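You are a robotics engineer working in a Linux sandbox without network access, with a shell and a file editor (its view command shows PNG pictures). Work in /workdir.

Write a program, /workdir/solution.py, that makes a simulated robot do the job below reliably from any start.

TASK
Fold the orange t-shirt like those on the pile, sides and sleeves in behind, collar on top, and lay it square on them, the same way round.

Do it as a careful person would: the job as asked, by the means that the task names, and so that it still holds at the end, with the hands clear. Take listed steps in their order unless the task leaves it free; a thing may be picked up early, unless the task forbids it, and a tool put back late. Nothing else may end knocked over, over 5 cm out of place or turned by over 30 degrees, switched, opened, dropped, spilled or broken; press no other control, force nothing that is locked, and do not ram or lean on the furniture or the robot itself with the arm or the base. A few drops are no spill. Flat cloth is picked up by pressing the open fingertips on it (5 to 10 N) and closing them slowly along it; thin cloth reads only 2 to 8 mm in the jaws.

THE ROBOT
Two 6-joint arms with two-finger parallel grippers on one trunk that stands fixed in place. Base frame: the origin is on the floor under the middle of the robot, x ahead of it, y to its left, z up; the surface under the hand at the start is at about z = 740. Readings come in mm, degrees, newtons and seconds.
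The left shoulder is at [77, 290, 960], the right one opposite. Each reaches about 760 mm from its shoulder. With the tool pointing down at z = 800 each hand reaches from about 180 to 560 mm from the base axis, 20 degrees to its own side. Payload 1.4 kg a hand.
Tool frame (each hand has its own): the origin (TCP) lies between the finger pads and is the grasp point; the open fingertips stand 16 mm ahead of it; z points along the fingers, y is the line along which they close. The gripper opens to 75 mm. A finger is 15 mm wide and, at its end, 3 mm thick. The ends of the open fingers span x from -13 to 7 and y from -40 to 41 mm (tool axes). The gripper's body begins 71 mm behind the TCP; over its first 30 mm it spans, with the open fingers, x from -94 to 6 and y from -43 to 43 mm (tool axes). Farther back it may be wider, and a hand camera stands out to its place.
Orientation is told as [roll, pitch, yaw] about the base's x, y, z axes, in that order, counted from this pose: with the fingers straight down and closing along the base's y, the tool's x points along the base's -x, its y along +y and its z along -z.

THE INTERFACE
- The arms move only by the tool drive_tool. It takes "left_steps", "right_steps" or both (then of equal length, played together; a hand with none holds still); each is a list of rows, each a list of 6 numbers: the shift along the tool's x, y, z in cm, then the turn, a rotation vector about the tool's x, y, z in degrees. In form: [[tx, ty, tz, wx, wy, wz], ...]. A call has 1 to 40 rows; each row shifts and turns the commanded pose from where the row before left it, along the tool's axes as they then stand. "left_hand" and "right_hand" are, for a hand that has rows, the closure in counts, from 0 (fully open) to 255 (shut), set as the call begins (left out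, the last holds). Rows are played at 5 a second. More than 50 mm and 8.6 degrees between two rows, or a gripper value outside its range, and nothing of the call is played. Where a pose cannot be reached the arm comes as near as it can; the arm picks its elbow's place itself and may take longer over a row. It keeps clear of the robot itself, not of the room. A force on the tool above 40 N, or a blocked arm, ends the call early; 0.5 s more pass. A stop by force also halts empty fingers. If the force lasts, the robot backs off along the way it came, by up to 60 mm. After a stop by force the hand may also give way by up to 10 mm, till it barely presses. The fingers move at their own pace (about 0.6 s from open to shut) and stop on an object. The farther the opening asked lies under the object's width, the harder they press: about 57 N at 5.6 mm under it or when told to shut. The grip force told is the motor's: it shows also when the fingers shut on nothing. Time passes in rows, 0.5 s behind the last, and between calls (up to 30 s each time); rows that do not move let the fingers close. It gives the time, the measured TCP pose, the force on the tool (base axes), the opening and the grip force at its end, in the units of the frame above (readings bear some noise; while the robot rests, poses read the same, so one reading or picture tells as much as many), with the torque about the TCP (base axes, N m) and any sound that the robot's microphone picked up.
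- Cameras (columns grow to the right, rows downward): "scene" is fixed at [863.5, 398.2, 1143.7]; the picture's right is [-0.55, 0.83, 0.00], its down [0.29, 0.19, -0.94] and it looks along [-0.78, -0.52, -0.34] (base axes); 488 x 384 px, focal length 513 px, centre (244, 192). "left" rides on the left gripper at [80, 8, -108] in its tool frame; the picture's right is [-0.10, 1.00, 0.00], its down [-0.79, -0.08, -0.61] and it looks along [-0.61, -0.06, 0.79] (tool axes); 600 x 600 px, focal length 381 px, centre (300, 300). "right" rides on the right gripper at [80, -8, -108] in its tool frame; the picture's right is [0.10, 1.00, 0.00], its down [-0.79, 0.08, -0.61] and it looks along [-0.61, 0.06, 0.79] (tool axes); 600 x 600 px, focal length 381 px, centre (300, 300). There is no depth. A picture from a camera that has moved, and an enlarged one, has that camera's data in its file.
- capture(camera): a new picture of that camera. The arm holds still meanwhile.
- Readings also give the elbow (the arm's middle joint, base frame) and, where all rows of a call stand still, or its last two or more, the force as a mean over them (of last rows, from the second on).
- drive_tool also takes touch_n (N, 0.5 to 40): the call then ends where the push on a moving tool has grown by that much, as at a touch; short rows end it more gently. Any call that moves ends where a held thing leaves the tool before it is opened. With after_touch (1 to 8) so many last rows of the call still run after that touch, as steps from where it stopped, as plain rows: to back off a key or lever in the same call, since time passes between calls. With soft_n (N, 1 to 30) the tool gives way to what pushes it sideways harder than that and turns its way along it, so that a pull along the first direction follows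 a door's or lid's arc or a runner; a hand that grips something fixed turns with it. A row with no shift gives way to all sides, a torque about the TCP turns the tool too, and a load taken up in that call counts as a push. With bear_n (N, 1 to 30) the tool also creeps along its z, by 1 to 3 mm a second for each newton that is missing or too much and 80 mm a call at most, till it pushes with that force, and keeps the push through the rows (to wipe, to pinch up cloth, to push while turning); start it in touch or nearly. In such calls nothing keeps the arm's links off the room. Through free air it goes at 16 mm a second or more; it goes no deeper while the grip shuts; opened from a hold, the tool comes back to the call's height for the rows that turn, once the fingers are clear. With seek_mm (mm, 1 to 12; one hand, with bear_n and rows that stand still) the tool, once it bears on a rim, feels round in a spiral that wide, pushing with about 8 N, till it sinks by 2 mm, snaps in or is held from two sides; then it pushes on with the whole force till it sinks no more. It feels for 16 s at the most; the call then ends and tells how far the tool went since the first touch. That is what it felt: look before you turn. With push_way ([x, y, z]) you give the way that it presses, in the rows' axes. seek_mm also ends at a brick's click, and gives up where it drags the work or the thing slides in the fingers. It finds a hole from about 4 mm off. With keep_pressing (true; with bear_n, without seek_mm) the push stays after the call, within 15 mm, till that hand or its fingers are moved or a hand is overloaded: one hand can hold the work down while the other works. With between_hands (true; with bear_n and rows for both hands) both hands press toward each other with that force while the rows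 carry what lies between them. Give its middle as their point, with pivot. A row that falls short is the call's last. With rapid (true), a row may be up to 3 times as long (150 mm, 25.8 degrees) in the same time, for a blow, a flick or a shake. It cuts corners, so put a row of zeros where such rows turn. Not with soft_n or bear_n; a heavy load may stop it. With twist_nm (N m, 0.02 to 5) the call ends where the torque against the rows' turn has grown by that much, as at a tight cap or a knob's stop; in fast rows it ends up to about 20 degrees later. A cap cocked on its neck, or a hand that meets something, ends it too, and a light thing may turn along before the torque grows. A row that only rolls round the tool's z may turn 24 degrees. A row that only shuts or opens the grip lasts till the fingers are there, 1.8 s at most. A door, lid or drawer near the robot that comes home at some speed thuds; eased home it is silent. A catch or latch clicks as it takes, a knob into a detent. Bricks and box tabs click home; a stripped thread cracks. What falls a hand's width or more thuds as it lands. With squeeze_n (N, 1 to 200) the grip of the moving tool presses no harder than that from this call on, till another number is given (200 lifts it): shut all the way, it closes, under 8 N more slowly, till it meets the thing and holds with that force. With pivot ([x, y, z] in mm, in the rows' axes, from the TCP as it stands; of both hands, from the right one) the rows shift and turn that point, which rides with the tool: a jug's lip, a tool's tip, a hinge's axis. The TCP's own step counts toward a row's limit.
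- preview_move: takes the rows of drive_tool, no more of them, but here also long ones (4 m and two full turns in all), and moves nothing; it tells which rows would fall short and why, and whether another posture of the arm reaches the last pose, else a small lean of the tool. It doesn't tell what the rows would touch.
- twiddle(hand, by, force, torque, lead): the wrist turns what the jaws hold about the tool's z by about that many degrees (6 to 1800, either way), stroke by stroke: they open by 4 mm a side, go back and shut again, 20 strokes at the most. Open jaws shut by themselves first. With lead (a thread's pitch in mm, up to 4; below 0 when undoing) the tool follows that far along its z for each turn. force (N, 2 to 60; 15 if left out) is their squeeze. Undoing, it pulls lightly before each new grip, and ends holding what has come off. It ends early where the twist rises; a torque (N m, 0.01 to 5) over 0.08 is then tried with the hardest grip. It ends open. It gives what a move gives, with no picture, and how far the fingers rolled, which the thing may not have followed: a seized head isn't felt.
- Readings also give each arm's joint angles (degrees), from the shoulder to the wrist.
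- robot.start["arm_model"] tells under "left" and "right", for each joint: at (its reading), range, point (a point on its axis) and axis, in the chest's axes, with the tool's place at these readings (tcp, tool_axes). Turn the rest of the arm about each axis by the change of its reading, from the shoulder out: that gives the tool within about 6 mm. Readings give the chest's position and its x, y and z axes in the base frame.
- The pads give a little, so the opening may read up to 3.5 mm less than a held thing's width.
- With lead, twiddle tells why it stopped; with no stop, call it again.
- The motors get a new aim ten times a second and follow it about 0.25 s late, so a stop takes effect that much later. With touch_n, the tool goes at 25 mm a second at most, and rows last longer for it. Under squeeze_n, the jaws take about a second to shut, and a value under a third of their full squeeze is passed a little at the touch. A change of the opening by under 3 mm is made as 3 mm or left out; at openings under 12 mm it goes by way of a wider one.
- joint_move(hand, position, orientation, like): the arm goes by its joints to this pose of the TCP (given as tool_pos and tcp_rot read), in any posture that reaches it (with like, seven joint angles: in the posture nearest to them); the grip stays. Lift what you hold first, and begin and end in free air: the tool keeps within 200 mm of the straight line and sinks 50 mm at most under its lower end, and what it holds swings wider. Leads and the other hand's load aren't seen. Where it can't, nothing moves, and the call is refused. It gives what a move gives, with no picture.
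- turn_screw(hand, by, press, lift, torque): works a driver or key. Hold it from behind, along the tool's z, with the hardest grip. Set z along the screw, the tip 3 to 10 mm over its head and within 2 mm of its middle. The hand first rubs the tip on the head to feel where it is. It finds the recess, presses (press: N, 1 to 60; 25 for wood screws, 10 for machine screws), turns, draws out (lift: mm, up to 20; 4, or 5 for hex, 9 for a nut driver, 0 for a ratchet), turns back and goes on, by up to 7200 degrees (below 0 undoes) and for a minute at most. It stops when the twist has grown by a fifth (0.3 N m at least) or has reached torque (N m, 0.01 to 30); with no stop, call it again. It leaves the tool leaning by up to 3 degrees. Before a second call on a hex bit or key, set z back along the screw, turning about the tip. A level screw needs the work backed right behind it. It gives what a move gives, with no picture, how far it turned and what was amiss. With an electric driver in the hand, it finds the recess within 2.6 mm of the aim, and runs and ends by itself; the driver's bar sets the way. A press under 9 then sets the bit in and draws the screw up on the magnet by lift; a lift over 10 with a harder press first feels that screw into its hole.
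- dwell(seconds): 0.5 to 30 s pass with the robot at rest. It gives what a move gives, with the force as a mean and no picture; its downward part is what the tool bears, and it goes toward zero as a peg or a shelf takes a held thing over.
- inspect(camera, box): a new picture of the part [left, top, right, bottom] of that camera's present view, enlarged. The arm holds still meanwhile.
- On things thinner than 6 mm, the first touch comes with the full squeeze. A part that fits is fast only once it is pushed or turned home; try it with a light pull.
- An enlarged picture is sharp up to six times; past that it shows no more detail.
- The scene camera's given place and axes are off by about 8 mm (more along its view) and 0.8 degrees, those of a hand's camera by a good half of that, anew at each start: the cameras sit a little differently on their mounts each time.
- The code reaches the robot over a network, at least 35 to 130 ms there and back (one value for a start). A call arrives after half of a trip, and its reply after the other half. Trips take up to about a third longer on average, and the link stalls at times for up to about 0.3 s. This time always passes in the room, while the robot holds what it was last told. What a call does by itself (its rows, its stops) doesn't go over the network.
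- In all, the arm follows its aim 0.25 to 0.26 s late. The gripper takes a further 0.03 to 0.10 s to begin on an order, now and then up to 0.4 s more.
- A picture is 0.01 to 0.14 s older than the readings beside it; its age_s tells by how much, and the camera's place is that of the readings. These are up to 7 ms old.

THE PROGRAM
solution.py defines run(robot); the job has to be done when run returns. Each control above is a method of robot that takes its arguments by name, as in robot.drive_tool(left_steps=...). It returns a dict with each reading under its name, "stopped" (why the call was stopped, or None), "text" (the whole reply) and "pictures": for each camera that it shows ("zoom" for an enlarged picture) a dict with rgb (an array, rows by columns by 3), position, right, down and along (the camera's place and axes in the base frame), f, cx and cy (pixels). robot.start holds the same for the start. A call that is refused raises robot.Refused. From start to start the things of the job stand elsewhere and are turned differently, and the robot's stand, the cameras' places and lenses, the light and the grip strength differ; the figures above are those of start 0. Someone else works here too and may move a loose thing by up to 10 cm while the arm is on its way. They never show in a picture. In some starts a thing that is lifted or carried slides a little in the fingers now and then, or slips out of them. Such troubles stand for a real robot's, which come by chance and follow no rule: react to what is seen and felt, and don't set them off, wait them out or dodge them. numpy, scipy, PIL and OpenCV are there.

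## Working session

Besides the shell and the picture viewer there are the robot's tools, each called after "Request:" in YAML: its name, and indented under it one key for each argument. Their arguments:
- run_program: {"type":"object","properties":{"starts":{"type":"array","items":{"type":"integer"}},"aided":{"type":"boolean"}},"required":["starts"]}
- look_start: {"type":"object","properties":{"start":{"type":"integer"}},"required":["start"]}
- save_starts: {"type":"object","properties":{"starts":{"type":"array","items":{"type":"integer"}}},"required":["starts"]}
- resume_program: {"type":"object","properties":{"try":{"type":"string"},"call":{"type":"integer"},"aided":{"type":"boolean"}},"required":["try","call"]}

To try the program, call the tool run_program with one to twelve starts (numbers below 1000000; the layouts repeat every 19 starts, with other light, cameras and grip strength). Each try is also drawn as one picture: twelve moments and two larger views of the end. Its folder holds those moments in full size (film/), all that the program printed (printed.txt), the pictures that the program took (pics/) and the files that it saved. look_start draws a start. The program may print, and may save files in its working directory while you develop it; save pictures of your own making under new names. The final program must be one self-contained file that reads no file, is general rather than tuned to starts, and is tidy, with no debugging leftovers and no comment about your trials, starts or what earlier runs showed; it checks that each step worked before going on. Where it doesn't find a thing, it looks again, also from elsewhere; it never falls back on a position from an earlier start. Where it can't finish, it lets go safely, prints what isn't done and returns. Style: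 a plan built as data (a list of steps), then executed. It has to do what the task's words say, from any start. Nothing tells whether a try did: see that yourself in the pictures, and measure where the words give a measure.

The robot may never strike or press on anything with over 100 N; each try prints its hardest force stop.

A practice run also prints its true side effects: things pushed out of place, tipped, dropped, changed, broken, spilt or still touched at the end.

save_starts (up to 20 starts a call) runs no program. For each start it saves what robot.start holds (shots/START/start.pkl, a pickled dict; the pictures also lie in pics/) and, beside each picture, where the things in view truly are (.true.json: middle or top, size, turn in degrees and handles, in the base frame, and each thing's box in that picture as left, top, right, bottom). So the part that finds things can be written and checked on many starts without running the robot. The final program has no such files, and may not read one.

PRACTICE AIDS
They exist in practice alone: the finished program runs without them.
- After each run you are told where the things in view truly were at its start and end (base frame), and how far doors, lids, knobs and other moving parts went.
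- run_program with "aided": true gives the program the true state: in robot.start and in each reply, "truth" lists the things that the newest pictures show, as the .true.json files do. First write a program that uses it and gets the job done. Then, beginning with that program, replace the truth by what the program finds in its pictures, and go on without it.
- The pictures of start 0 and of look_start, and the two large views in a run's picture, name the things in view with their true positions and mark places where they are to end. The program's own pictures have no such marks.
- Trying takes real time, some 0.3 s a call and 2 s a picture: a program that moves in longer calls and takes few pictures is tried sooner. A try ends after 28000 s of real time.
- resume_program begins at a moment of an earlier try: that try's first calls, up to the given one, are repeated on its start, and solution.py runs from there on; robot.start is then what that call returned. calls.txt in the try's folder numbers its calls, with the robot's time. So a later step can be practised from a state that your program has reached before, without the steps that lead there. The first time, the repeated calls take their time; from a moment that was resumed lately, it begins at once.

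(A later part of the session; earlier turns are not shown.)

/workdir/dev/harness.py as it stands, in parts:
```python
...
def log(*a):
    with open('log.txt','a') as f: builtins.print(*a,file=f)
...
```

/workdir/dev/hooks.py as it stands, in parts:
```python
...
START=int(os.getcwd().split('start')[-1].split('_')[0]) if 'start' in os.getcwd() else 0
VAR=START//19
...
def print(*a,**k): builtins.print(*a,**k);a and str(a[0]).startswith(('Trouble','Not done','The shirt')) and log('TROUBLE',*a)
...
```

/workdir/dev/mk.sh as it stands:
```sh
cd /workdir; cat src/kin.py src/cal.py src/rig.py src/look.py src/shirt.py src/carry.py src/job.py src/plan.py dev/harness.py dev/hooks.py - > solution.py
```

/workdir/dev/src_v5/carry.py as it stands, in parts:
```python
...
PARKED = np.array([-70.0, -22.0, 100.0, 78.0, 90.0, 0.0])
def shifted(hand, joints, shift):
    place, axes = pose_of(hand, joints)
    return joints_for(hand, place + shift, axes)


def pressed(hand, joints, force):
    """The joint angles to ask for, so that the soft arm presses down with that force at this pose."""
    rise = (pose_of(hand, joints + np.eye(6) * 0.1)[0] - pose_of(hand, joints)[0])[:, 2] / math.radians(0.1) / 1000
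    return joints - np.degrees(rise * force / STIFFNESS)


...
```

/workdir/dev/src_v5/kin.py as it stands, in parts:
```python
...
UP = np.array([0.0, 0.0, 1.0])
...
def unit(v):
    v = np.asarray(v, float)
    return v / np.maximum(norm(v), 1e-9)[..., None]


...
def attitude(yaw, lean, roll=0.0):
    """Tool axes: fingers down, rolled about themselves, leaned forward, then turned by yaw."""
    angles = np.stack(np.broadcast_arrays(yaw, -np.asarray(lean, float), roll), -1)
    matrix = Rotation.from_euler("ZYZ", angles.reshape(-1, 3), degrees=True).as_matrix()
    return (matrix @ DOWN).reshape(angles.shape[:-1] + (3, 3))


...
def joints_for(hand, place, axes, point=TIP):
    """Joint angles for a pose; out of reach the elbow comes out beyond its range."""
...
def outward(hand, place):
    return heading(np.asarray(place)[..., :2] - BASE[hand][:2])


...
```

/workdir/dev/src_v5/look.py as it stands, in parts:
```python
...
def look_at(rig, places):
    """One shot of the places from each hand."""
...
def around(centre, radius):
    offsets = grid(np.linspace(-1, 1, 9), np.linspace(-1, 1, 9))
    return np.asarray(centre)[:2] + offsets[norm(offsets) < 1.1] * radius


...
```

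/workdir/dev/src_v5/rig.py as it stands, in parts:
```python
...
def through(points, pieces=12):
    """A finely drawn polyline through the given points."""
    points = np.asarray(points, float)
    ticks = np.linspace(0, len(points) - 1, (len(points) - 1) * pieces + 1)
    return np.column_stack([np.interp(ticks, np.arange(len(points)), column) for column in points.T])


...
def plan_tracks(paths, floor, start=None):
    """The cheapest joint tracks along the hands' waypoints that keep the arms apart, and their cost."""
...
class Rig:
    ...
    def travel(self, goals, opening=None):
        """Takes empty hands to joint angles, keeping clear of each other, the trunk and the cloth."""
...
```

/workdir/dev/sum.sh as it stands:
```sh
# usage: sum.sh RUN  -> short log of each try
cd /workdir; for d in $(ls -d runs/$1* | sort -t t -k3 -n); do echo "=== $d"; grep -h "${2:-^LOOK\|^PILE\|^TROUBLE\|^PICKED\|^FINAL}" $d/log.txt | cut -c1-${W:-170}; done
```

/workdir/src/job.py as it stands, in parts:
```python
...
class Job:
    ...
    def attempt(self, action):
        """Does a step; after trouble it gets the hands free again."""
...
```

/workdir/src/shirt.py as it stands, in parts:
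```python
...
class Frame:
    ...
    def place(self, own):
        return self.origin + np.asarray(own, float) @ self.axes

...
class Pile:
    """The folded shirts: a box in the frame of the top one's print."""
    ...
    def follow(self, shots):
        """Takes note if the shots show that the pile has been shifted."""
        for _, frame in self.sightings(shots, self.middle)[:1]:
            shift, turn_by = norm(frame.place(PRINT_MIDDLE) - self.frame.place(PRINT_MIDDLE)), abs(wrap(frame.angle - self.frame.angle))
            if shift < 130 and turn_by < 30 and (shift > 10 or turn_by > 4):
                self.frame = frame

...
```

```bash
cd /workdir; for s in 0 49; do grep -v "^  " runs/028_start$s/log.txt | tail -17 | cut -c1-150; done
```

```text
10 real 19 sim 13.0  | l6 [ 274   29 1309 -129   17] miss [-1  0  3] F [ 0.2  1.2 -2.9] w 75.0 | r6 [ 363 -233 1115  137  -30] miss [-2  3 -2] F [ 1.5
13 real 30 sim 19.8  | l7 [ 266   99 1207 -177  -39] miss [ 3 -1  0] F [ 0.3 -0.4  1.9] w 75.0 | r7 [ 358  -79 1181  107    6] miss [-1  1  2] F [-0.7
LOOK 15  mid [500.9  59.9] front 0 print 0.15 open 0.24 top 813.0 held [] band 0
PILE [ 468.4 -341.2] 3.5 [  2.5 225.  -93.   91.7] 774.4 table 739.4 WORK [470. 110.] 16.0
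gap [[  2.5 225. ]
 [-93.   91.7]]
16 real 39 sim 27.8  | l31 [ 131  497 1063   70   25] miss [ 0  0 -2] F [1.  0.8 0.8] w 75.0 | r31 [ 441 -472  829  -86   16] miss [-1  0  0] F [ 0.9 
17 real 41 sim 28.8  | r2 [ 439 -470  746  -86    8] miss [ 1 -3  2] F [-2.4  0.8  1.4] w 75.0
18 real 42 sim 29.8  | r2 [ 439 -460  742  -87    7] miss [2 2 6] F [ 1.1 -1.1 -0.2] w 75.0
19 real 43 sim 30.8  | r2 [ 440 -446  742  -87    6] miss [0 3 6] F [ 1.1 -2.2 -1.1] w 75.0
20 real 44 sim 31.8  | r2 [ 441 -435  744  -87    5] miss [-2  6  4] F [ 0.9 -0.4 -1.7] w 75.0
21 real 45 sim 32.8  | r2 [ 442 -423  746  -87    4] miss [-3  7  2] F [ 1.8 -1.4  0.1] w 75.0
22 real 47 sim 33.8  | r2 [ 439 -408  746  -87    2] miss [-2  7  2] F [ 0.6 -1.7 -0.2] w 75.0
23 real 48 sim 34.8  | r2 [ 436 -396  746  -87    1] miss [-1  8  2] F [ 1.5 -0.9 -0.6] w 75.0
25 real 50 sim 36.3  | r4 [ 439 -472  831  -87   16] miss [ 1 -1 -1] F [ 0.6 -1.3 -0.4] w 75.0
26 real 52 sim 39.8  | l14 [ 334  119 1298   99  -58] miss [-3 -1  2] F [-0.6  0.7 -0.6] w 75.0 | r14 [ 417 -351 1140 -128  -21] miss [0 3 0] F [ 0.  
PILE [ 463.6 -292.7] 3.5
19 real 39 sim 25.4  | l5 [ 273 -155 1245 -167   23] miss [ 1 -1  4] F [ 0.7  1.2 -1.6] w 75.1 | r5 [ 192 -469 1059   69  -29] miss [ 1  0 -3] F [1.  
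22 real 51 sim 33.6  | l7 [ 326  -29 1213 -147    5] miss [ 0  1 -2] F [ 0.3 -1.6  1.7] w 75.1 | r7 [ 317 -337 1123   99   -8] miss [1 1 2] F [-1.3 -0
LOOK 24  mid [ 400.4 -321.9] front 0 print 0.15 open 0.24 top 813.0 held [] band 0
PILE [ 132.7 -571.7] -43.0 [  1.5 221.5 -92.   93. ] 775.4 table 741.5 WORK [430. -50.] 48.0
gap [[  1.5 221.5]
 [-92.   93. ]]
25 real 60 sim 42.0  | l32 [ 132  496 1062   70   25] miss [ 0  1 -1] F [-0.4  0.3 -0.1] w 75.1 | r32 [ 191 -449  831 -133  -30] miss [ 1 -2  1] F [0.
26 real 61 sim 43.0  | r2 [ 193 -455  765 -133  -30] miss [ -1   4 -15] F [-0.5 -1.4 15.3] w 74.8
27 real 62 sim 44.0  | r2 [ 192 -457  766 -134  -30] miss [ -7  -5 -16] F [ 4.1  2.2 10.8] w 75.1
28 real 64 sim 45.0  | r2 [ 187 -461  767 -133  -30] miss [-11 -11 -18] F [3.1 3.7 6.5] w 75.1
29 real 65 sim 46.1  | r2 [ 178 -469  765 -133  -28] miss [-12 -13 -17] F [4.3 1.9 5.7] w 75.1
30 real 67 sim 47.1  | r2 [ 169 -480  763 -133  -25] miss [-12 -13 -15] F [2.3 2.9 6.3] w 75.1
31 real 69 sim 48.1  | r2 [ 157 -491  762 -133  -22] miss [-12 -12 -12] F [2.6 1.5 3.6] w 75.1
32 real 71 sim 49.1  | r2 [ 147 -500  761 -132  -19] miss [-12 -13 -11] F [1.7 1.4 3.3] w 75.1
34 real 73 sim 50.7  | r4 [ 192 -449  830 -133  -29] miss [ 1 -2  2] F [-0.3  0.5 -0.6] w 75.1
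35 real 77 sim 55.5  | l20 [ 209 -120 1270   57  -54] miss [-1  1  2] F [-2.3  1.1 -2.4] w 75.1 | r20 [ 134 -542 1075 -199  -20] miss [ 0  0 -1] F [-0
PILE [ 100.5 -598.3] -46.5
```

View /workdir/runs/028_start49/film.png

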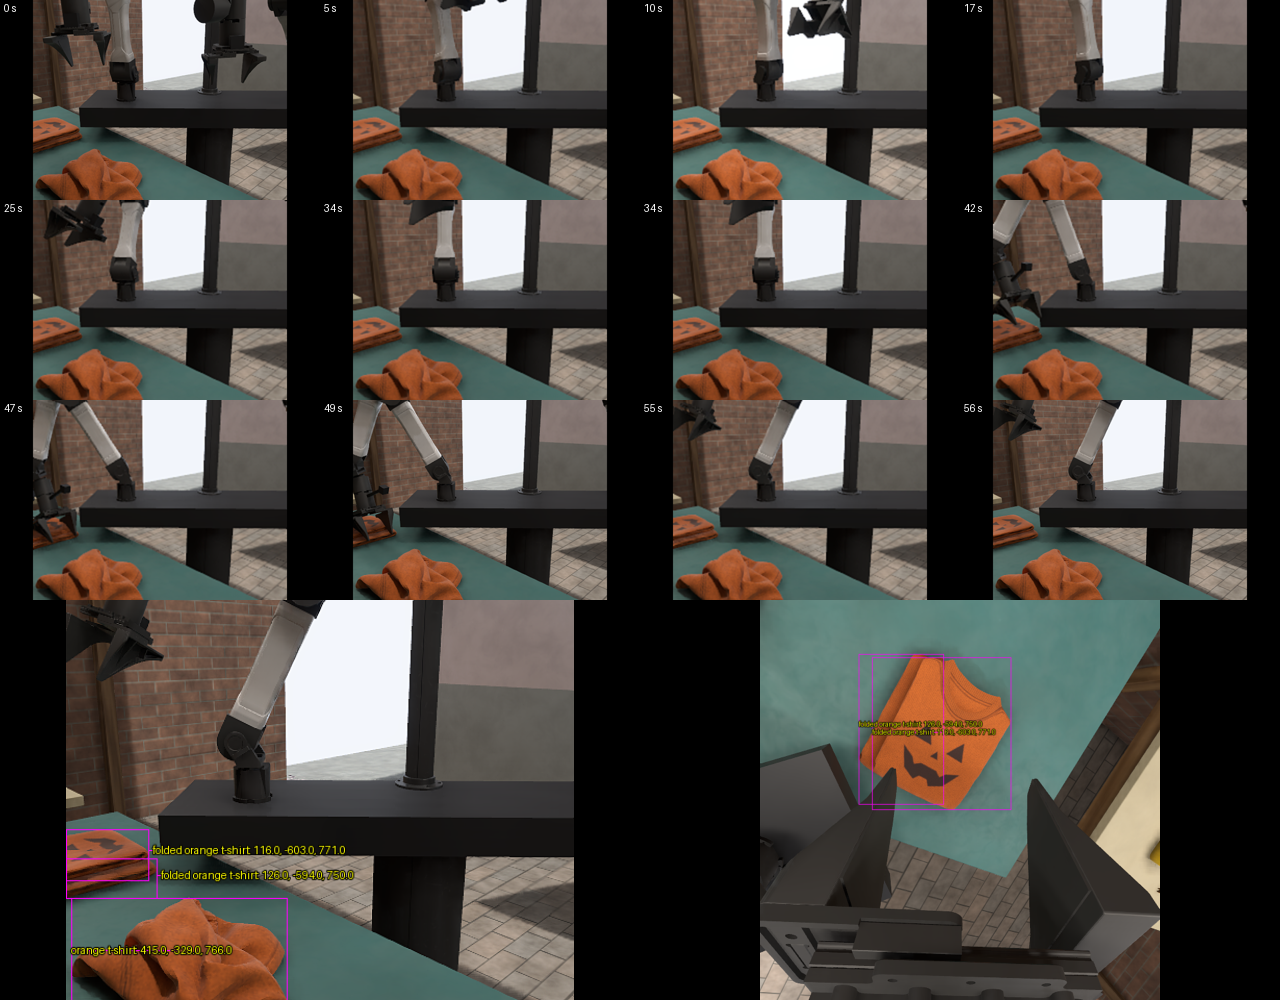

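```bash
cd /workdir; cat > dev/r2.py <<'E'
def run(robot):
    job=Job(robot);job.attempt(Job.survey);rig,p=job.rig,job.pile
    f=p.frame;N=(5,9,15)[VAR%3];far=START%19==1
    a=f.place([170,20] if far else [112,0]);b=a+80*(unit(f.left-0.6*f.up) if far else f.left)
    yaw=outward('right',a)
    tr,c=plan_tracks({'right':np.array([np.r_[q,job.z+h,yaw,3] for q,h in((a,100),(a,42),(b,42),(b,100))])},p.floor)
    rig.travel({'left':PARKED,'right':tr['right'][0]},75);t=tr['right'];h='right'
    rig.follow({h:shifted(h,t[1],12*UP)[None]})
    try:
        rig.follow({h:pressed(h,t[1],N)[None]},40)
        qs=np.array([pressed(h,q,N) for q in through(t[1:3],6)[1:]])
        for k in range(3): rig.follow({h:qs[2*k:2*k+2]},40)
    except Trouble as e: print('Trouble',e)
    rig.follow({h:t[[3]]})
    p.follow(look_at(rig,around(p.middle,190)));log('PILE',p.middle,p.frame.angle)
E
cat dev/r2.py | sh dev/mk.sh
```

```text
(no output)
```

Request:
run_program:
  starts: [0,19,38,1,20,39]
  aided: true

```text
start 0: the program ran to its end; ended at 41 s after 25 calls; force stops 0; side effects: none; picture: runs/029_start0/film.png
truly, at the start (base frame, mm): orange t-shirt middle [498.0, 46.0, 766.0], its own corners (two of the hem, then the upper outer ends) [[516.0, 40.0, 741.0], [480.0, 96.0, 741.0], [457.0, 132.0, 745.0], [565.0, -26.0, 741.0]], the middle of its top edge [494.0, 161.0, 741.0], 24% lying open; folded orange t-shirt middle [463.0, -353.0, 771.0], turned -89.0 degrees; folded orange t-shirt middle [461.0, -350.0, 750.0], turned -91.0 degrees
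truly, at the end (base frame, mm): orange t-shirt middle [498.0, 46.0, 766.0], its own corners (two of the hem, then the upper outer ends) [[516.0, 40.0, 741.0], [480.0, 96.0, 741.0], [457.0, 132.0, 745.0], [565.0, -26.0, 741.0]], the middle of its top edge [494.0, 161.0, 741.0], 24% lying open; folded orange t-shirt middle [461.0, -306.0, 771.0], turned -87.0 degrees; folded orange t-shirt middle [461.0, -303.0, 750.0], turned -90.0 degrees

start 19: the program ran to its end; ended at 40 s after 25 calls; force stops 0; side effects: party tee pile was pushed out of place; picture: runs/029_start19/film.png
truly, at the start (base frame, mm): orange t-shirt middle [498.0, 46.0, 766.0], its own corners (two of the hem, then the upper outer ends) [[516.0, 40.0, 741.0], [480.0, 96.0, 741.0], [457.0, 132.0, 745.0], [565.0, -26.0, 741.0]], the middle of its top edge [494.0, 161.0, 741.0], 24% lying open; folded orange t-shirt middle [463.0, -353.0, 771.0], turned -89.0 degrees; folded orange t-shirt middle [461.0, -350.0, 750.0], turned -91.0 degrees
truly, at the end (base frame, mm): orange t-shirt middle [498.0, 46.0, 766.0], its own corners (two of the hem, then the upper outer ends) [[516.0, 40.0, 741.0], [480.0, 96.0, 741.0], [457.0, 132.0, 745.0], [565.0, -26.0, 741.0]], the middle of its top edge [494.0, 161.0, 741.0], 24% lying open; folded orange t-shirt middle [460.0, -295.0, 771.0], turned -88.0 degrees

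start 38: the program ran to its end; ended at 42 s after 25 calls; force stops 0; side effects: party tee pile was pushed out of place; picture: runs/029_start38/film.png
truly, at the start (base frame, mm): orange t-shirt middle [498.0, 46.0, 766.0], its own corners (two of the hem, then the upper outer ends) [[516.0, 40.0, 741.0], [480.0, 97.0, 741.0], [457.0, 132.0, 745.0], [565.0, -26.0, 741.0]], the middle of its top edge [494.0, 161.0, 741.0], 24% lying open; folded orange t-shirt middle [463.0, -353.0, 771.0], turned -89.0 degrees; folded orange t-shirt middle [461.0, -350.0, 750.0], turned -91.0 degrees
truly, at the end (base frame, mm): orange t-shirt middle [498.0, 46.0, 766.0], its own corners (two of the hem, then the upper outer ends) [[516.0, 40.0, 741.0], [480.0, 97.0, 741.0], [457.0, 132.0, 745.0], [565.0, -26.0, 741.0]], the middle of its top edge [494.0, 161.0, 741.0], 24% lying open; folded orange t-shirt middle [461.0, -298.0, 771.0], turned -87.0 degrees; folded orange t-shirt middle [461.0, -295.0, 750.0], turned -90.0 degrees

start 1: the program ran to its end; ended at 45 s after 25 calls; force stops 0; side effects: none; picture: runs/029_start1/film.png
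truly, at the start (base frame, mm): orange t-shirt middle [482.0, 164.0, 766.0], its own corners (two of the hem, then the upper outer ends) [[495.0, 178.0, 741.0], [429.0, 169.0, 741.0], [387.0, 162.0, 745.0], [576.0, 196.0, 741.0]], the middle of its top edge [376.0, 208.0, 741.0], 24% lying open
truly, at the end (base frame, mm): orange t-shirt middle [482.0, 164.0, 766.0], its own corners (two of the hem, then the upper outer ends) [[495.0, 178.0, 741.0], [429.0, 169.0, 741.0], [387.0, 162.0, 745.0], [576.0, 196.0, 741.0]], the middle of its top edge [376.0, 208.0, 741.0], 24% lying open

start 20: the program ran to its end; ended at 43 s after 25 calls; force stops 0; side effects: none; picture: runs/029_start20/film.png
truly, at the start (base frame, mm): orange t-shirt middle [482.0, 164.0, 766.0], its own corners (two of the hem, then the upper outer ends) [[495.0, 178.0, 741.0], [429.0, 169.0, 741.0], [387.0, 162.0, 745.0], [576.0, 196.0, 741.0]], the middle of its top edge [376.0, 208.0, 741.0], 24% lying open
truly, at the end (base frame, mm): orange t-shirt middle [482.0, 164.0, 766.0], its own corners (two of the hem, then the upper outer ends) [[495.0, 178.0, 741.0], [429.0, 169.0, 741.0], [387.0, 162.0, 745.0], [576.0, 196.0, 741.0]], the middle of its top edge [376.0, 208.0, 741.0], 24% lying open

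start 39: the program ran to its end; ended at 42 s after 22 calls; force stops 0; side effects: none; picture: runs/029_start39/film.png
truly, at the start (base frame, mm): orange t-shirt middle [482.0, 164.0, 766.0], its own corners (two of the hem, then the upper outer ends) [[495.0, 178.0, 741.0], [429.0, 169.0, 741.0], [387.0, 162.0, 745.0], [576.0, 196.0, 741.0]], the middle of its top edge [376.0, 208.0, 741.0], 24% lying open
truly, at the end (base frame, mm): orange t-shirt middle [482.0, 164.0, 766.0], its own corners (two of the hem, then the upper outer ends) [[495.0, 178.0, 741.0], [429.0, 169.0, 741.0], [387.0, 162.0, 745.0], [576.0, 196.0, 741.0]], the middle of its top edge [376.0, 208.0, 741.0], 24% lying open
Trouble a move was cut short: stopped in row 14 (right hand): the arm was blocked (hand on something outside); the commanded pose is now the measured one
```

```bash
cd /workdir; for s in 0 19 38 1 20 39; do echo == $s; grep -v "^  " runs/029_start$s/log.txt | tail -10 | cut -c1-150; done
```

```text
== 0
PILE [ 468.6 -340.6] 3.5 [  1.  224.  -90.7  92.3] 774.5 table 739.3 WORK [470. 110.] 16.0
16 real 44 sim 28.8  | l32 [ 131  498 1064   70   25] miss [ 1 -1 -3] F [1.  0.8 0.8] w 75.0 | r32 [ 470 -340  840   -6    0] miss [-1 -2 -1] F [ 1.5 
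17 real 45 sim 29.8  | r2 [ 472 -340  795   -6    0] miss [-3 -1 -2] F [-0.6  0.3  0. ] w 75.0
18 real 46 sim 31.0  | r3 [ 469 -340  779   -6    0] miss [-4 -1 -7] F [-0.6  0.5  1.6] w 75.0
19 real 49 sim 32.4  | r4 [ 470 -325  778   -6    0] miss [-6 10 -6] F [ 2.  -3.2  4.4] w 74.8
20 real 52 sim 33.8  | r4 [ 468 -299  779   -6    0] miss [-5 11 -6] F [ 3.  -2.7  3.4] w 74.8
21 real 54 sim 35.2  | r4 [ 466 -274  778   -6    0] miss [-6 12 -6] F [ 1.9 -3.1  4.2] w 74.8
22 real 56 sim 36.2  | r2 [ 465 -265  836   -6    0] miss [0 3 3] F [-0.3  0.4 -1.4] w 75.0
23 real 62 sim 40.5  | l18 [ 298  120 1279   99  -57] miss [-2 -2  3] F [-0.3  1.1 -2.8] w 75.0 | r18 [ 361 -398 1150 -141  -29] miss [ 0  1 -1] F [ 0
PILE [ 464.8 -290.8] 6.0
== 19
PILE [ 468.2 -341.5] 3.5 [  3.  225.5 -91.7  92. ] 776.3 table 740.1 WORK [470. 110.] 16.0
16 real 47 sim 28.0  | l30 [ 131  498 1063   70   25] miss [ 0 -1 -2] F [0.3 0.2 0.5] w 75.0 | r30 [ 471 -341  841   -5    0] miss [-1 -1 -1] F [-1.5 
17 real 48 sim 28.9  | r2 [ 474 -342  794   -6    0] miss [-3  0  0] F [0.5 0.  0.7] w 75.0
18 real 50 sim 30.3  | r4 [ 471 -341  780   -6    0] miss [ -9   1 -14] F [1.1 0.  8.2] w 75.0
19 real 52 sim 31.7  | r4 [ 471 -333  779   -6    0] miss [ -9  19 -13] F [ 2.4 -4.9  7.9] w 74.7
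20 real 54 sim 33.0  | r4 [ 469 -304  779   -6    0] miss [ -9  15 -13] F [ 1.  -4.1  8.6] w 74.7
21 real 57 sim 34.5  | r4 [ 466 -278  780   -6    0] miss [ -9  16 -14] F [ 3.7 -3.9  5.1] w 74.7
22 real 58 sim 35.5  | r2 [ 464 -263  838   -5    0] miss [1 1 2] F [-0.7 -0.4 -0.8] w 75.0
23 real 62 sim 40.1  | l20 [ 308  131 1312  104  -60] miss [-1  0  2] F [ 0.4  0.7 -0.8] w 75.0 | r20 [ 350 -408 1166 -151  -32] miss [ 1  0 -1] F [0.
PILE [ 462.9 -281.1] 3.5
== 38
PILE [ 468.3 -338. ] 3.5 [  4.5 223.5 -90.3  90.7] 776.4 table 739.2 WORK [470. 110.] 16.0
16 real 45 sim 28.4  | l29 [ 131  497 1062   70   24] miss [ 0  0 -1] F [1.3 0.4 0.2] w 74.9 | r29 [ 471 -337  840   -5    0] miss [-1 -1 -1] F [1.5 0
17 real 46 sim 29.4  | r2 [ 471 -337  796   -5    0] miss [-1 -1 -3] F [ 0.3 -0.4  1.3] w 74.9
18 real 48 sim 31.2  | r6 [ 467 -338  778   -5   -1] miss [-12   1 -23] F [ 0.5 -1.3  8.5] w 74.9
19 real 50 sim 32.6  | r4 [ 467 -333  778   -6   -1] miss [-12  22 -24] F [ 0.7 -7.5 11.7] w 74.6
20 real 53 sim 34.1  | r4 [ 467 -309  779   -6   -1] miss [-13  24 -25] F [ 3.6 -7.2 11.5] w 74.2
21 real 56 sim 35.5  | r4 [ 464 -279  779   -5   -1] miss [-13  19 -25] F [ 0.6 -5.3  9.8] w 74.6
22 real 57 sim 36.6  | r3 [ 466 -258  838   -5    0] miss [-1  0  1] F [-2.   0.6 -1. ] w 74.9
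23 real 61 sim 41.3  | l19 [ 309  131 1313  104  -60] miss [-2  0  1] F [-0.2  0.3 -0.9] w 74.9 | r19 [ 334 -404 1148 -143  -32] miss [ 0  0 -2] F [ 1
PILE [ 466.1 -283. ] 6.0
== 1
PILE [ 774.8 -138.2] 47.0 [  5.5 220.5 -89.7  88.3] 779.8 table 740.0 WORK [500. 150.] 16.0
16 real 51 sim 30.4  | l27 [ 128  497 1062   70   25] miss [ 4  0 -1] F [ 0.1 -1.  -1. ] w 75.0 | r27 [ 713 -168  830   12   54] miss [ 8  2 10] F [-3
17 real 53 sim 31.4  | r2 [ 717 -167  791   12   55] miss [4 1 3] F [-1.8 -0.2  0.6] w 75.0
18 real 55 sim 33.2  | r6 [ 723 -166  784   12   57] miss [-17  -3 -33] F [-1.2  0.2  4.7] w 75.0
19 real 57 sim 34.6  | r4 [ 707 -160  785   12   55] miss [-24  -2 -31] F [-0.4 -0.8  4.4] w 75.0
20 real 59 sim 36.1  | r4 [ 653 -159  749   12   44] miss [4 3 6] F [ 1.5 -0.3 -0.8] w 75.0
21 real 61 sim 37.5  | r4 [ 628 -157  749   12   41] miss [2 4 9] F [ 2.2 -0.5  0.5] w 75.0
22 real 62 sim 38.5  | r2 [ 637 -153  826   12   43] miss [ 6  4 14] F [-1.5 -0.1 -2.1] w 75.0
23 real 65 sim 44.7  | l26 [ 539   76 1224 -139  -22] miss [ 4 -2  0] F [-1.7  0.5 -1.1] w 75.0 | r26 [ 488 -138 1243  149  -45] miss [0 0 7] F [-1.  
PILE [ 774.8 -138.2] 47.0
== 20
PILE [ 781.5 -138. ] 47.0 [  3.5 226.5 -91.7  92. ] 774.6 table 739.8 WORK [500. 150.] 16.0
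16 real 53 sim 29.6  | l29 [ 131  496 1061   70   24] miss [1 1 1] F [ 1.1  0.6 -0.6] w 75.0 | r29 [ 728 -162  843   12   55] miss [ 2 -3 -3] F [0.6 0
17 real 54 sim 30.6  | r2 [ 729 -163  798   12   55] miss [ 1 -2 -4] F [-1.2 -0.1  0.7] w 75.0
18 real 57 sim 33.0  | r9 [ 736 -162  783   12   57] miss [-33  -8 -57] F [-1.6 -0.7  5.2] w 75.0
19 real 59 sim 34.3  | r3 [ 720 -159  784   11   53] miss [-40  -5 -55] F [3.7 0.4 4.4] w 75.0
20 real 62 sim 35.8  | r4 [ 695 -150  783   11   48] miss [-40  -8 -50] F [ 0.5 -0.2  5.2] w 75.0
21 real 64 sim 37.2  | r4 [ 638 -156  748   11   35] miss [-10   2  -8] F [ 2.4 -0.4  2.4] w 74.8
22 real 65 sim 38.5  | r3 [ 651 -149  833   11   38] miss [0 1 6] F [-2.5 -1.3 -0.9] w 75.0
23 real 67 sim 42.7  | l17 [ 353   90 1310   52  -16] miss [-1  0  1] F [-0.3  0.9  1.3] w 75.0 | r17 [ 517 -263 1177 -113  -36] miss [-2  3 -3] F [1.
PILE [ 781.5 -138. ] 47.0
== 39
13 real 41 sim 22.9  | l8 [ 311   79 1119 -165  -30] miss [ 0  1 -1] F [ 0.8 -0.4  0.8] w 75.0 | r8 [ 297  -84 1267  128   -2] miss [-1  0  2] F [ 0.1
LOOK 15  mid [474.5 161.6] front 0 print 0.07 open 0.24 top 813.0 held [] band 0
PILE [ 771.5 -133.3] 47.0 [  6.5 223.  -89.   89.3] 778.0 table 741.4 WORK [500. 150.] 16.0
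16 real 50 sim 31.0  | l31 [ 132  496 1063   70   24] miss [-1  1 -2] F [1.1 0.9 1.8] w 75.0 | r31 [ 718 -160  843   12   55] miss [ 1 -1 -2] F [-2.4 
17 real 53 sim 32.1  | r2 [ 721 -159  801   12   55] miss [-2 -1 -5] F [-2.4 -0.5  1.5] w 75.0
18 real 61 sim 36.1 stopped in row 14 (right hand): the arm was blocked (hand on something outside); the comma | r14 [ 738 -158  798   12   61] miss [
TROUBLE Trouble a move was cut short: stopped in row 14 (right hand): the arm was blocked (hand on something outside); the commanded pose is now the m
19 real 64 sim 37.3  | r3 [ 639 -143  831   12   42] miss [ 3 -1 11] F [ 1.6  1.6 -0.5] w 75.0 stops so far: 1
20 real 67 sim 41.8  | l19 [ 450  145 1267   60  -38] miss [-1  2  5] F [-2.6 -0.2 -2.6] w 75.0 | r19 [ 418  -83 1256  160  -46] miss [-11  -2   0] F 
PILE [ 771.5 -133.3] 47.0
```

```bash
cd /workdir; cat > dev/r2.py <<'E'
def run(robot):
    job=Job(robot);job.attempt(Job.survey);rig,p=job.rig,job.pile;h='right'
    far=START%19==1
    tests=[((40,10,44),),((0,10,44),),((0,15,44),),((40,15,44),)][VAR] if far else [((75,6,31),(75,6,44),(75,6,55),(0,6,55)),((75,12,44),(75,12,55),(75,6,-30),(0,6,44))][VAR]
    for n,(op,N,lean) in enumerate(tests):
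        f=p.frame;m=p.middle
        a=f.place([188,52] if far else [112,0]);b=a+60*(unit(f.left-0.6*f.up) if far else -f.up*(-1)**(n+1))
        t=np.array([joints_for(h,np.r_[q,job.z+z],attitude(outward(h,a),lean)) for q,z in((a,100),(a,42),(b,42),(b,100))])
        log(t.round())
        rig.travel({'left':PARKED,h:t[0]},op)
        rig.follow({h:shifted(h,t[1],12*UP)[None]})
        try:
            rig.follow({h:pressed(h,t[1],N)[None]},100)
            qs=np.array([pressed(h,q,N) for q in through(t[1:3],6)[1:]])
            for k in range(3): rig.follow({h:qs[2*k:2*k+2]},40)
        except Trouble as e: print('Trouble',e)
        rig.follow({h:t[[2,3]]})
        p=Pile(look_at(rig,around(p.middle,190)),p.middle,job.table,job.z);log('PILE',(op,N,lean),p.middle-m,p.frame.angle,p.box.ravel())
E
cat dev/r2.py | sh dev/mk.sh
```

```text
(no output)
```

Request:
run_program:
  starts: [0,19,1,20,39,58]
  aided: true

```text
start 0: the program ran to its end; ended at 88 s after 55 calls; force stops 0; side effects: none; picture: runs/030_start0/film.png
truly, at the start (base frame, mm): orange t-shirt middle [498.0, 46.0, 766.0], its own corners (two of the hem, then the upper outer ends) [[516.0, 40.0, 741.0], [480.0, 96.0, 741.0], [457.0, 132.0, 745.0], [565.0, -26.0, 741.0]], the middle of its top edge [494.0, 161.0, 741.0], 24% lying open; folded orange t-shirt middle [463.0, -353.0, 771.0], turned -89.0 degrees; folded orange t-shirt middle [461.0, -350.0, 750.0], turned -91.0 degrees
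truly, at the end (base frame, mm): orange t-shirt middle [498.0, 46.0, 766.0], its own corners (two of the hem, then the upper outer ends) [[516.0, 40.0, 741.0], [480.0, 96.0, 741.0], [457.0, 132.0, 745.0], [565.0, -26.0, 741.0]], the middle of its top edge [494.0, 161.0, 741.0], 24% lying open

start 19: the program ran to its end; ended at 87 s after 53 calls; force stops 1, the hardest at 40 N; side effects: none; picture: runs/030_start19/film.png
truly, at the start (base frame, mm): orange t-shirt middle [498.0, 46.0, 766.0], its own corners (two of the hem, then the upper outer ends) [[516.0, 40.0, 741.0], [480.0, 96.0, 741.0], [457.0, 132.0, 745.0], [565.0, -26.0, 741.0]], the middle of its top edge [494.0, 161.0, 741.0], 24% lying open; folded orange t-shirt middle [463.0, -353.0, 771.0], turned -89.0 degrees; folded orange t-shirt middle [461.0, -350.0, 750.0], turned -91.0 degrees
truly, at the end (base frame, mm): orange t-shirt middle [498.0, 46.0, 766.0], its own corners (two of the hem, then the upper outer ends) [[516.0, 40.0, 741.0], [480.0, 96.0, 741.0], [457.0, 132.0, 745.0], [565.0, -26.0, 741.0]], the middle of its top edge [494.0, 161.0, 741.0], 24% lying open; folded orange t-shirt middle [453.0, -355.0, 771.0], turned -88.0 degrees; folded orange t-shirt middle [455.0, -351.0, 750.0], turned -91.0 degrees
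Trouble a move was cut short: stopped in row 3 (right hand): the force on the tool passed its limit at 40 N (the readings are from after the stop); the commanded pose is now the measured one

start 1: the program ran to its end; ended at 42 s after 25 calls; force stops 0; side effects: none; picture: runs/030_start1/film.png
truly, at the start (base frame, mm): orange t-shirt middle [482.0, 164.0, 766.0], its own corners (two of the hem, then the upper outer ends) [[495.0, 178.0, 741.0], [429.0, 169.0, 741.0], [387.0, 162.0, 745.0], [576.0, 196.0, 741.0]], the middle of its top edge [376.0, 208.0, 741.0], 24% lying open
truly, at the end (base frame, mm): orange t-shirt middle [482.0, 164.0, 766.0], its own corners (two of the hem, then the upper outer ends) [[495.0, 178.0, 741.0], [429.0, 169.0, 741.0], [387.0, 162.0, 745.0], [576.0, 196.0, 741.0]], the middle of its top edge [376.0, 208.0, 741.0], 24% lying open

start 20: the program ran to its end; ended at 41 s after 25 calls; force stops 0; side effects: none; picture: runs/030_start20/film.png
truly, at the start (base frame, mm): orange t-shirt middle [482.0, 164.0, 766.0], its own corners (two of the hem, then the upper outer ends) [[495.0, 178.0, 741.0], [429.0, 169.0, 741.0], [387.0, 162.0, 745.0], [576.0, 196.0, 741.0]], the middle of its top edge [376.0, 208.0, 741.0], 24% lying open
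truly, at the end (base frame, mm): orange t-shirt middle [482.0, 164.0, 766.0], its own corners (two of the hem, then the upper outer ends) [[495.0, 178.0, 741.0], [429.0, 169.0, 741.0], [387.0, 162.0, 745.0], [576.0, 196.0, 741.0]], the middle of its top edge [376.0, 208.0, 741.0], 24% lying open

start 39: the program ran to its end; ended at 42 s after 25 calls; force stops 1, the hardest at 40 N; side effects: none; picture: runs/030_start39/film.png
truly, at the start (base frame, mm): orange t-shirt middle [482.0, 164.0, 766.0], its own corners (two of the hem, then the upper outer ends) [[495.0, 178.0, 741.0], [429.0, 169.0, 741.0], [387.0, 162.0, 745.0], [576.0, 196.0, 741.0]], the middle of its top edge [376.0, 208.0, 741.0], 24% lying open
truly, at the end (base frame, mm): orange t-shirt middle [482.0, 164.0, 766.0], its own corners (two of the hem, then the upper outer ends) [[495.0, 178.0, 741.0], [429.0, 169.0, 741.0], [387.0, 162.0, 745.0], [576.0, 196.0, 741.0]], the middle of its top edge [376.0, 208.0, 741.0], 24% lying open
Trouble a move was cut short: stopped in row 3 (right hand): the force on the tool passed its limit at 40 N (the readings are from after the stop); the commanded pose is now the measured one

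start 58: the program ran to its end; ended at 45 s after 25 calls; force stops 0; side effects: none; picture: runs/030_start58/film.png
truly, at the start (base frame, mm): orange t-shirt middle [482.0, 164.0, 766.0], its own corners (two of the hem, then the upper outer ends) [[495.0, 178.0, 741.0], [429.0, 169.0, 741.0], [387.0, 162.0, 745.0], [576.0, 196.0, 741.0]], the middle of its top edge [376.0, 208.0, 741.0], 24% lying open
truly, at the end (base frame, mm): orange t-shirt middle [482.0, 164.0, 766.0], its own corners (two of the hem, then the upper outer ends) [[495.0, 178.0, 741.0], [429.0, 169.0, 741.0], [387.0, 162.0, 745.0], [576.0, 196.0, 741.0]], the middle of its top edge [376.0, 208.0, 741.0], 24% lying open
```

```bash
cd /workdir; sh dev/sum.sh 030 '^PILE\|^TROU'; for s in 1 39; do echo == $s; tail -15 runs/030_start$s/log.txt | cut -c1-150; done
```

```text
=== runs/030_start0
PILE [ 468.4 -340.4] 3.5 [  2.  224.5 -92.3  91.3] 775.5 table 740.1 WORK [470. 110.] 16.0
PILE (75, 6, 31) [38.2 -2.6] 3.5 [  5.  226.5 -92.3  91. ]
PILE (75, 6, 44) [-17.3  -1.3] 2.0 [  5.  223.5 -91.   90. ]
PILE (75, 6, 55) [5.7 0.4] 2.0 [  5.  223.5 -91.   91.3]
PILE (0, 6, 55) [-2.   0.9] 2.0 [  4.5 223.5 -90.3  91.7]
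=== runs/030_start1
PILE [ 775.9 -141.6] 47.0 [  3.5 222.  -91.3  90.3] 775.9 table 739.6 WORK [500. 150.] 16.0
PILE (40, 10, 44) [2.  5.5] 47.0 [  6.5 223.5 -90.   89.7]
=== runs/030_start19
PILE [ 466.7 -345.5] 3.5 [  2.5 225.  -92.7  92.3] 775.2 table 739.9 WORK [470. 110.] 16.0
TROUBLE Trouble a move was cut short: stopped in row 3 (right hand): the force on the tool passed its limit at 40 N (the readings are from after the stop); the commanded 
PILE (75, 12, 44) [11.4  1. ] 3.5 [  2.5 226.5 -92.7  92.3]
PILE (75, 12, 55) [-0.8 -0. ] 3.5 [  3.5 226.  -91.   90.7]
PILE (75, 6, -30) [-0.1  1. ] 3.5 [  4.  226.  -91.3  91. ]
PILE (0, 6, 44) [-19.8   0.4] 3.5 [  3.5 222.  -91.3  91.7]
=== runs/030_start20
PILE [ 777.9 -139.6] 47.0 [  5.  224.5 -91.7  90.3] 776.3 table 739.3 WORK [500. 150.] 16.0
PILE (0, 10, 44) [-2.   3.5] 47.0 [  6.  224.  -90.7  90.3]
=== runs/030_start39
PILE [ 781.3 -141.2] 47.0 [  4.  224.  -91.7  91.3] 777.3 table 740.9 WORK [500. 150.] 16.0
TROUBLE Trouble a move was cut short: stopped in row 3 (right hand): the force on the tool passed its limit at 40 N (the readings are from after the stop); the commanded 
PILE (0, 15, 44) [-1.9  5.1] 47.0 [  4.5 224.5 -91.   91.3]
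=== runs/030_start58
PILE [ 783.5 -139.7] 47.0 [  2.5 224.5 -92.7  92.7] 774.7 table 739.8 WORK [500. 150.] 16.0
PILE (40, 15, 44) [-1.3  6.7] 47.0 [  3.5 226.5 -92.   92.3]
== 1
LOOK 15  mid [476.  163.2] front 0 print 0.01 open 0.24 top 813.0 held [] band 0
PILE [ 775.9 -141.6] 47.0 [  3.5 222.  -91.3  90.3] 775.9 table 739.6 WORK [500. 150.] 16.0
[[13. 60. 53. 24. 90.  0.]
 [13. 64. 58. 14. 90.  0.]
 [15. 51. 83.  2. 92.  2.]
 [15. 45. 79. 12. 92.  2.]]
16 real 47 sim 29.8  | l30 [ 133  496 1062   70   24] miss [-1  1 -1] F [ 0.7 -0.6  0.2] w 40.0 | r30 [ 682 -162  841   13   44] miss [ 4  1 -1] F [-3
17 real 49 sim 31.0  | r2 [ 685 -161  797   12   44] miss [ 2  0 -4] F [0.4 0.3 0. ] w 40.0
18 real 51 sim 32.4  | r4 [ 682 -161  783   13   43] miss [-24  -6 -53] F [-4.3 -1.1 10.1] w 40.0
19 real 53 sim 33.6  | r3 [ 681 -154  784   12   47] miss [-40  -7 -52] F [ 1.6 -0.3  6.1] w 40.0
20 real 54 sim 34.8  | r3 [ 641 -155  750   12   42] miss [-18  -3 -15] F [3.1 0.  1.3] w 40.0
21 real 55 sim 36.0  | r3 [ 616 -155  749   12   41] miss [-15  -1 -12] F [ 4.3 -0.1  1.6] w 40.0
22 real 56 sim 37.3  | r3 [ 628 -149  837   12   44] miss [0 1 2] F [-0.5 -0.9 -0.7] w 40.0
23 real 58 sim 41.2  | l16 [ 444  166 1271   99  -48] miss [-2 -2  4] F [-1.5 -0.1 -2.7] w 75.0 | r16 [ 447 -200 1261  141  -37] miss [-1  2 -2] F [-0
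PILE (40, 10, 44) [2.  5.5] 47.0 [  6.5 223.5 -90.   89.7]
== 39
PILE [ 781.3 -141.2] 47.0 [  4.  224.  -91.7  91.3] 777.3 table 740.9 WORK [500. 150.] 16.0
[[12. 62. 48. 26. 90.  0.]
 [12. 66. 54. 17. 90.  0.]
 [15. 52. 80.  3. 92.  2.]
 [15. 47. 76. 13. 92.  2.]]
16 real 49 sim 29.9  | l31 [ 133  496 1062   70   24] miss [-1  1 -1] F [1.  0.9 1.5] w 0.0 | r31 [ 693 -159  846   13   44] miss [-1 -1 -6] F [1.2 0.
17 real 50 sim 31.0  | r2 [ 694 -159  800   13   44] miss [-2 -1 -5] F [2.8 0.4 1.2] w 0.0
18 real 51 sim 32.6  | r5 [ 686 -160  772   13   42] miss [-36  -9 -67] F [-5.1 -1.4 12.2] w 0.0
19 real 53 sim 33.8  | r3 [ 686 -154  774   13   46] miss [-53 -10 -66] F [2.5 0.5 7.5] w 0.0
20 real 54 sim 35.1  | r3 [ 666 -148  775   13   46] miss [-52 -13 -63] F [1.5 0.2 7.1] w 0.0
21 real 56 sim 36.5 stopped in row 3 (right hand): the force on the tool passed its limit at 40 N (the reading | r3 [ 623 -154  744   13   41] miss [-
TROUBLE Trouble a move was cut short: stopped in row 3 (right hand): the force on the tool passed its limit at 40 N (the readings are from after the s
22 real 57 sim 37.8  | r3 [ 631 -150  833   13   43] miss [3 3 8] F [ 0.5  0.5 -0.4] w 0.0 stops so far: 1, the hardest at 40 N
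23 real 60 sim 42.0  | l17 [ 418  108 1266   77  -33] miss [-4  3  4] F [-1.4  0.4 -2.1] w 75.0 | r17 [ 474 -150 1245  147  -43] miss [-5 -2  0] F [ 0
PILE (0, 15, 44) [-1.9  5.1] 47.0 [  4.5 224.5 -91.   91.3]
```

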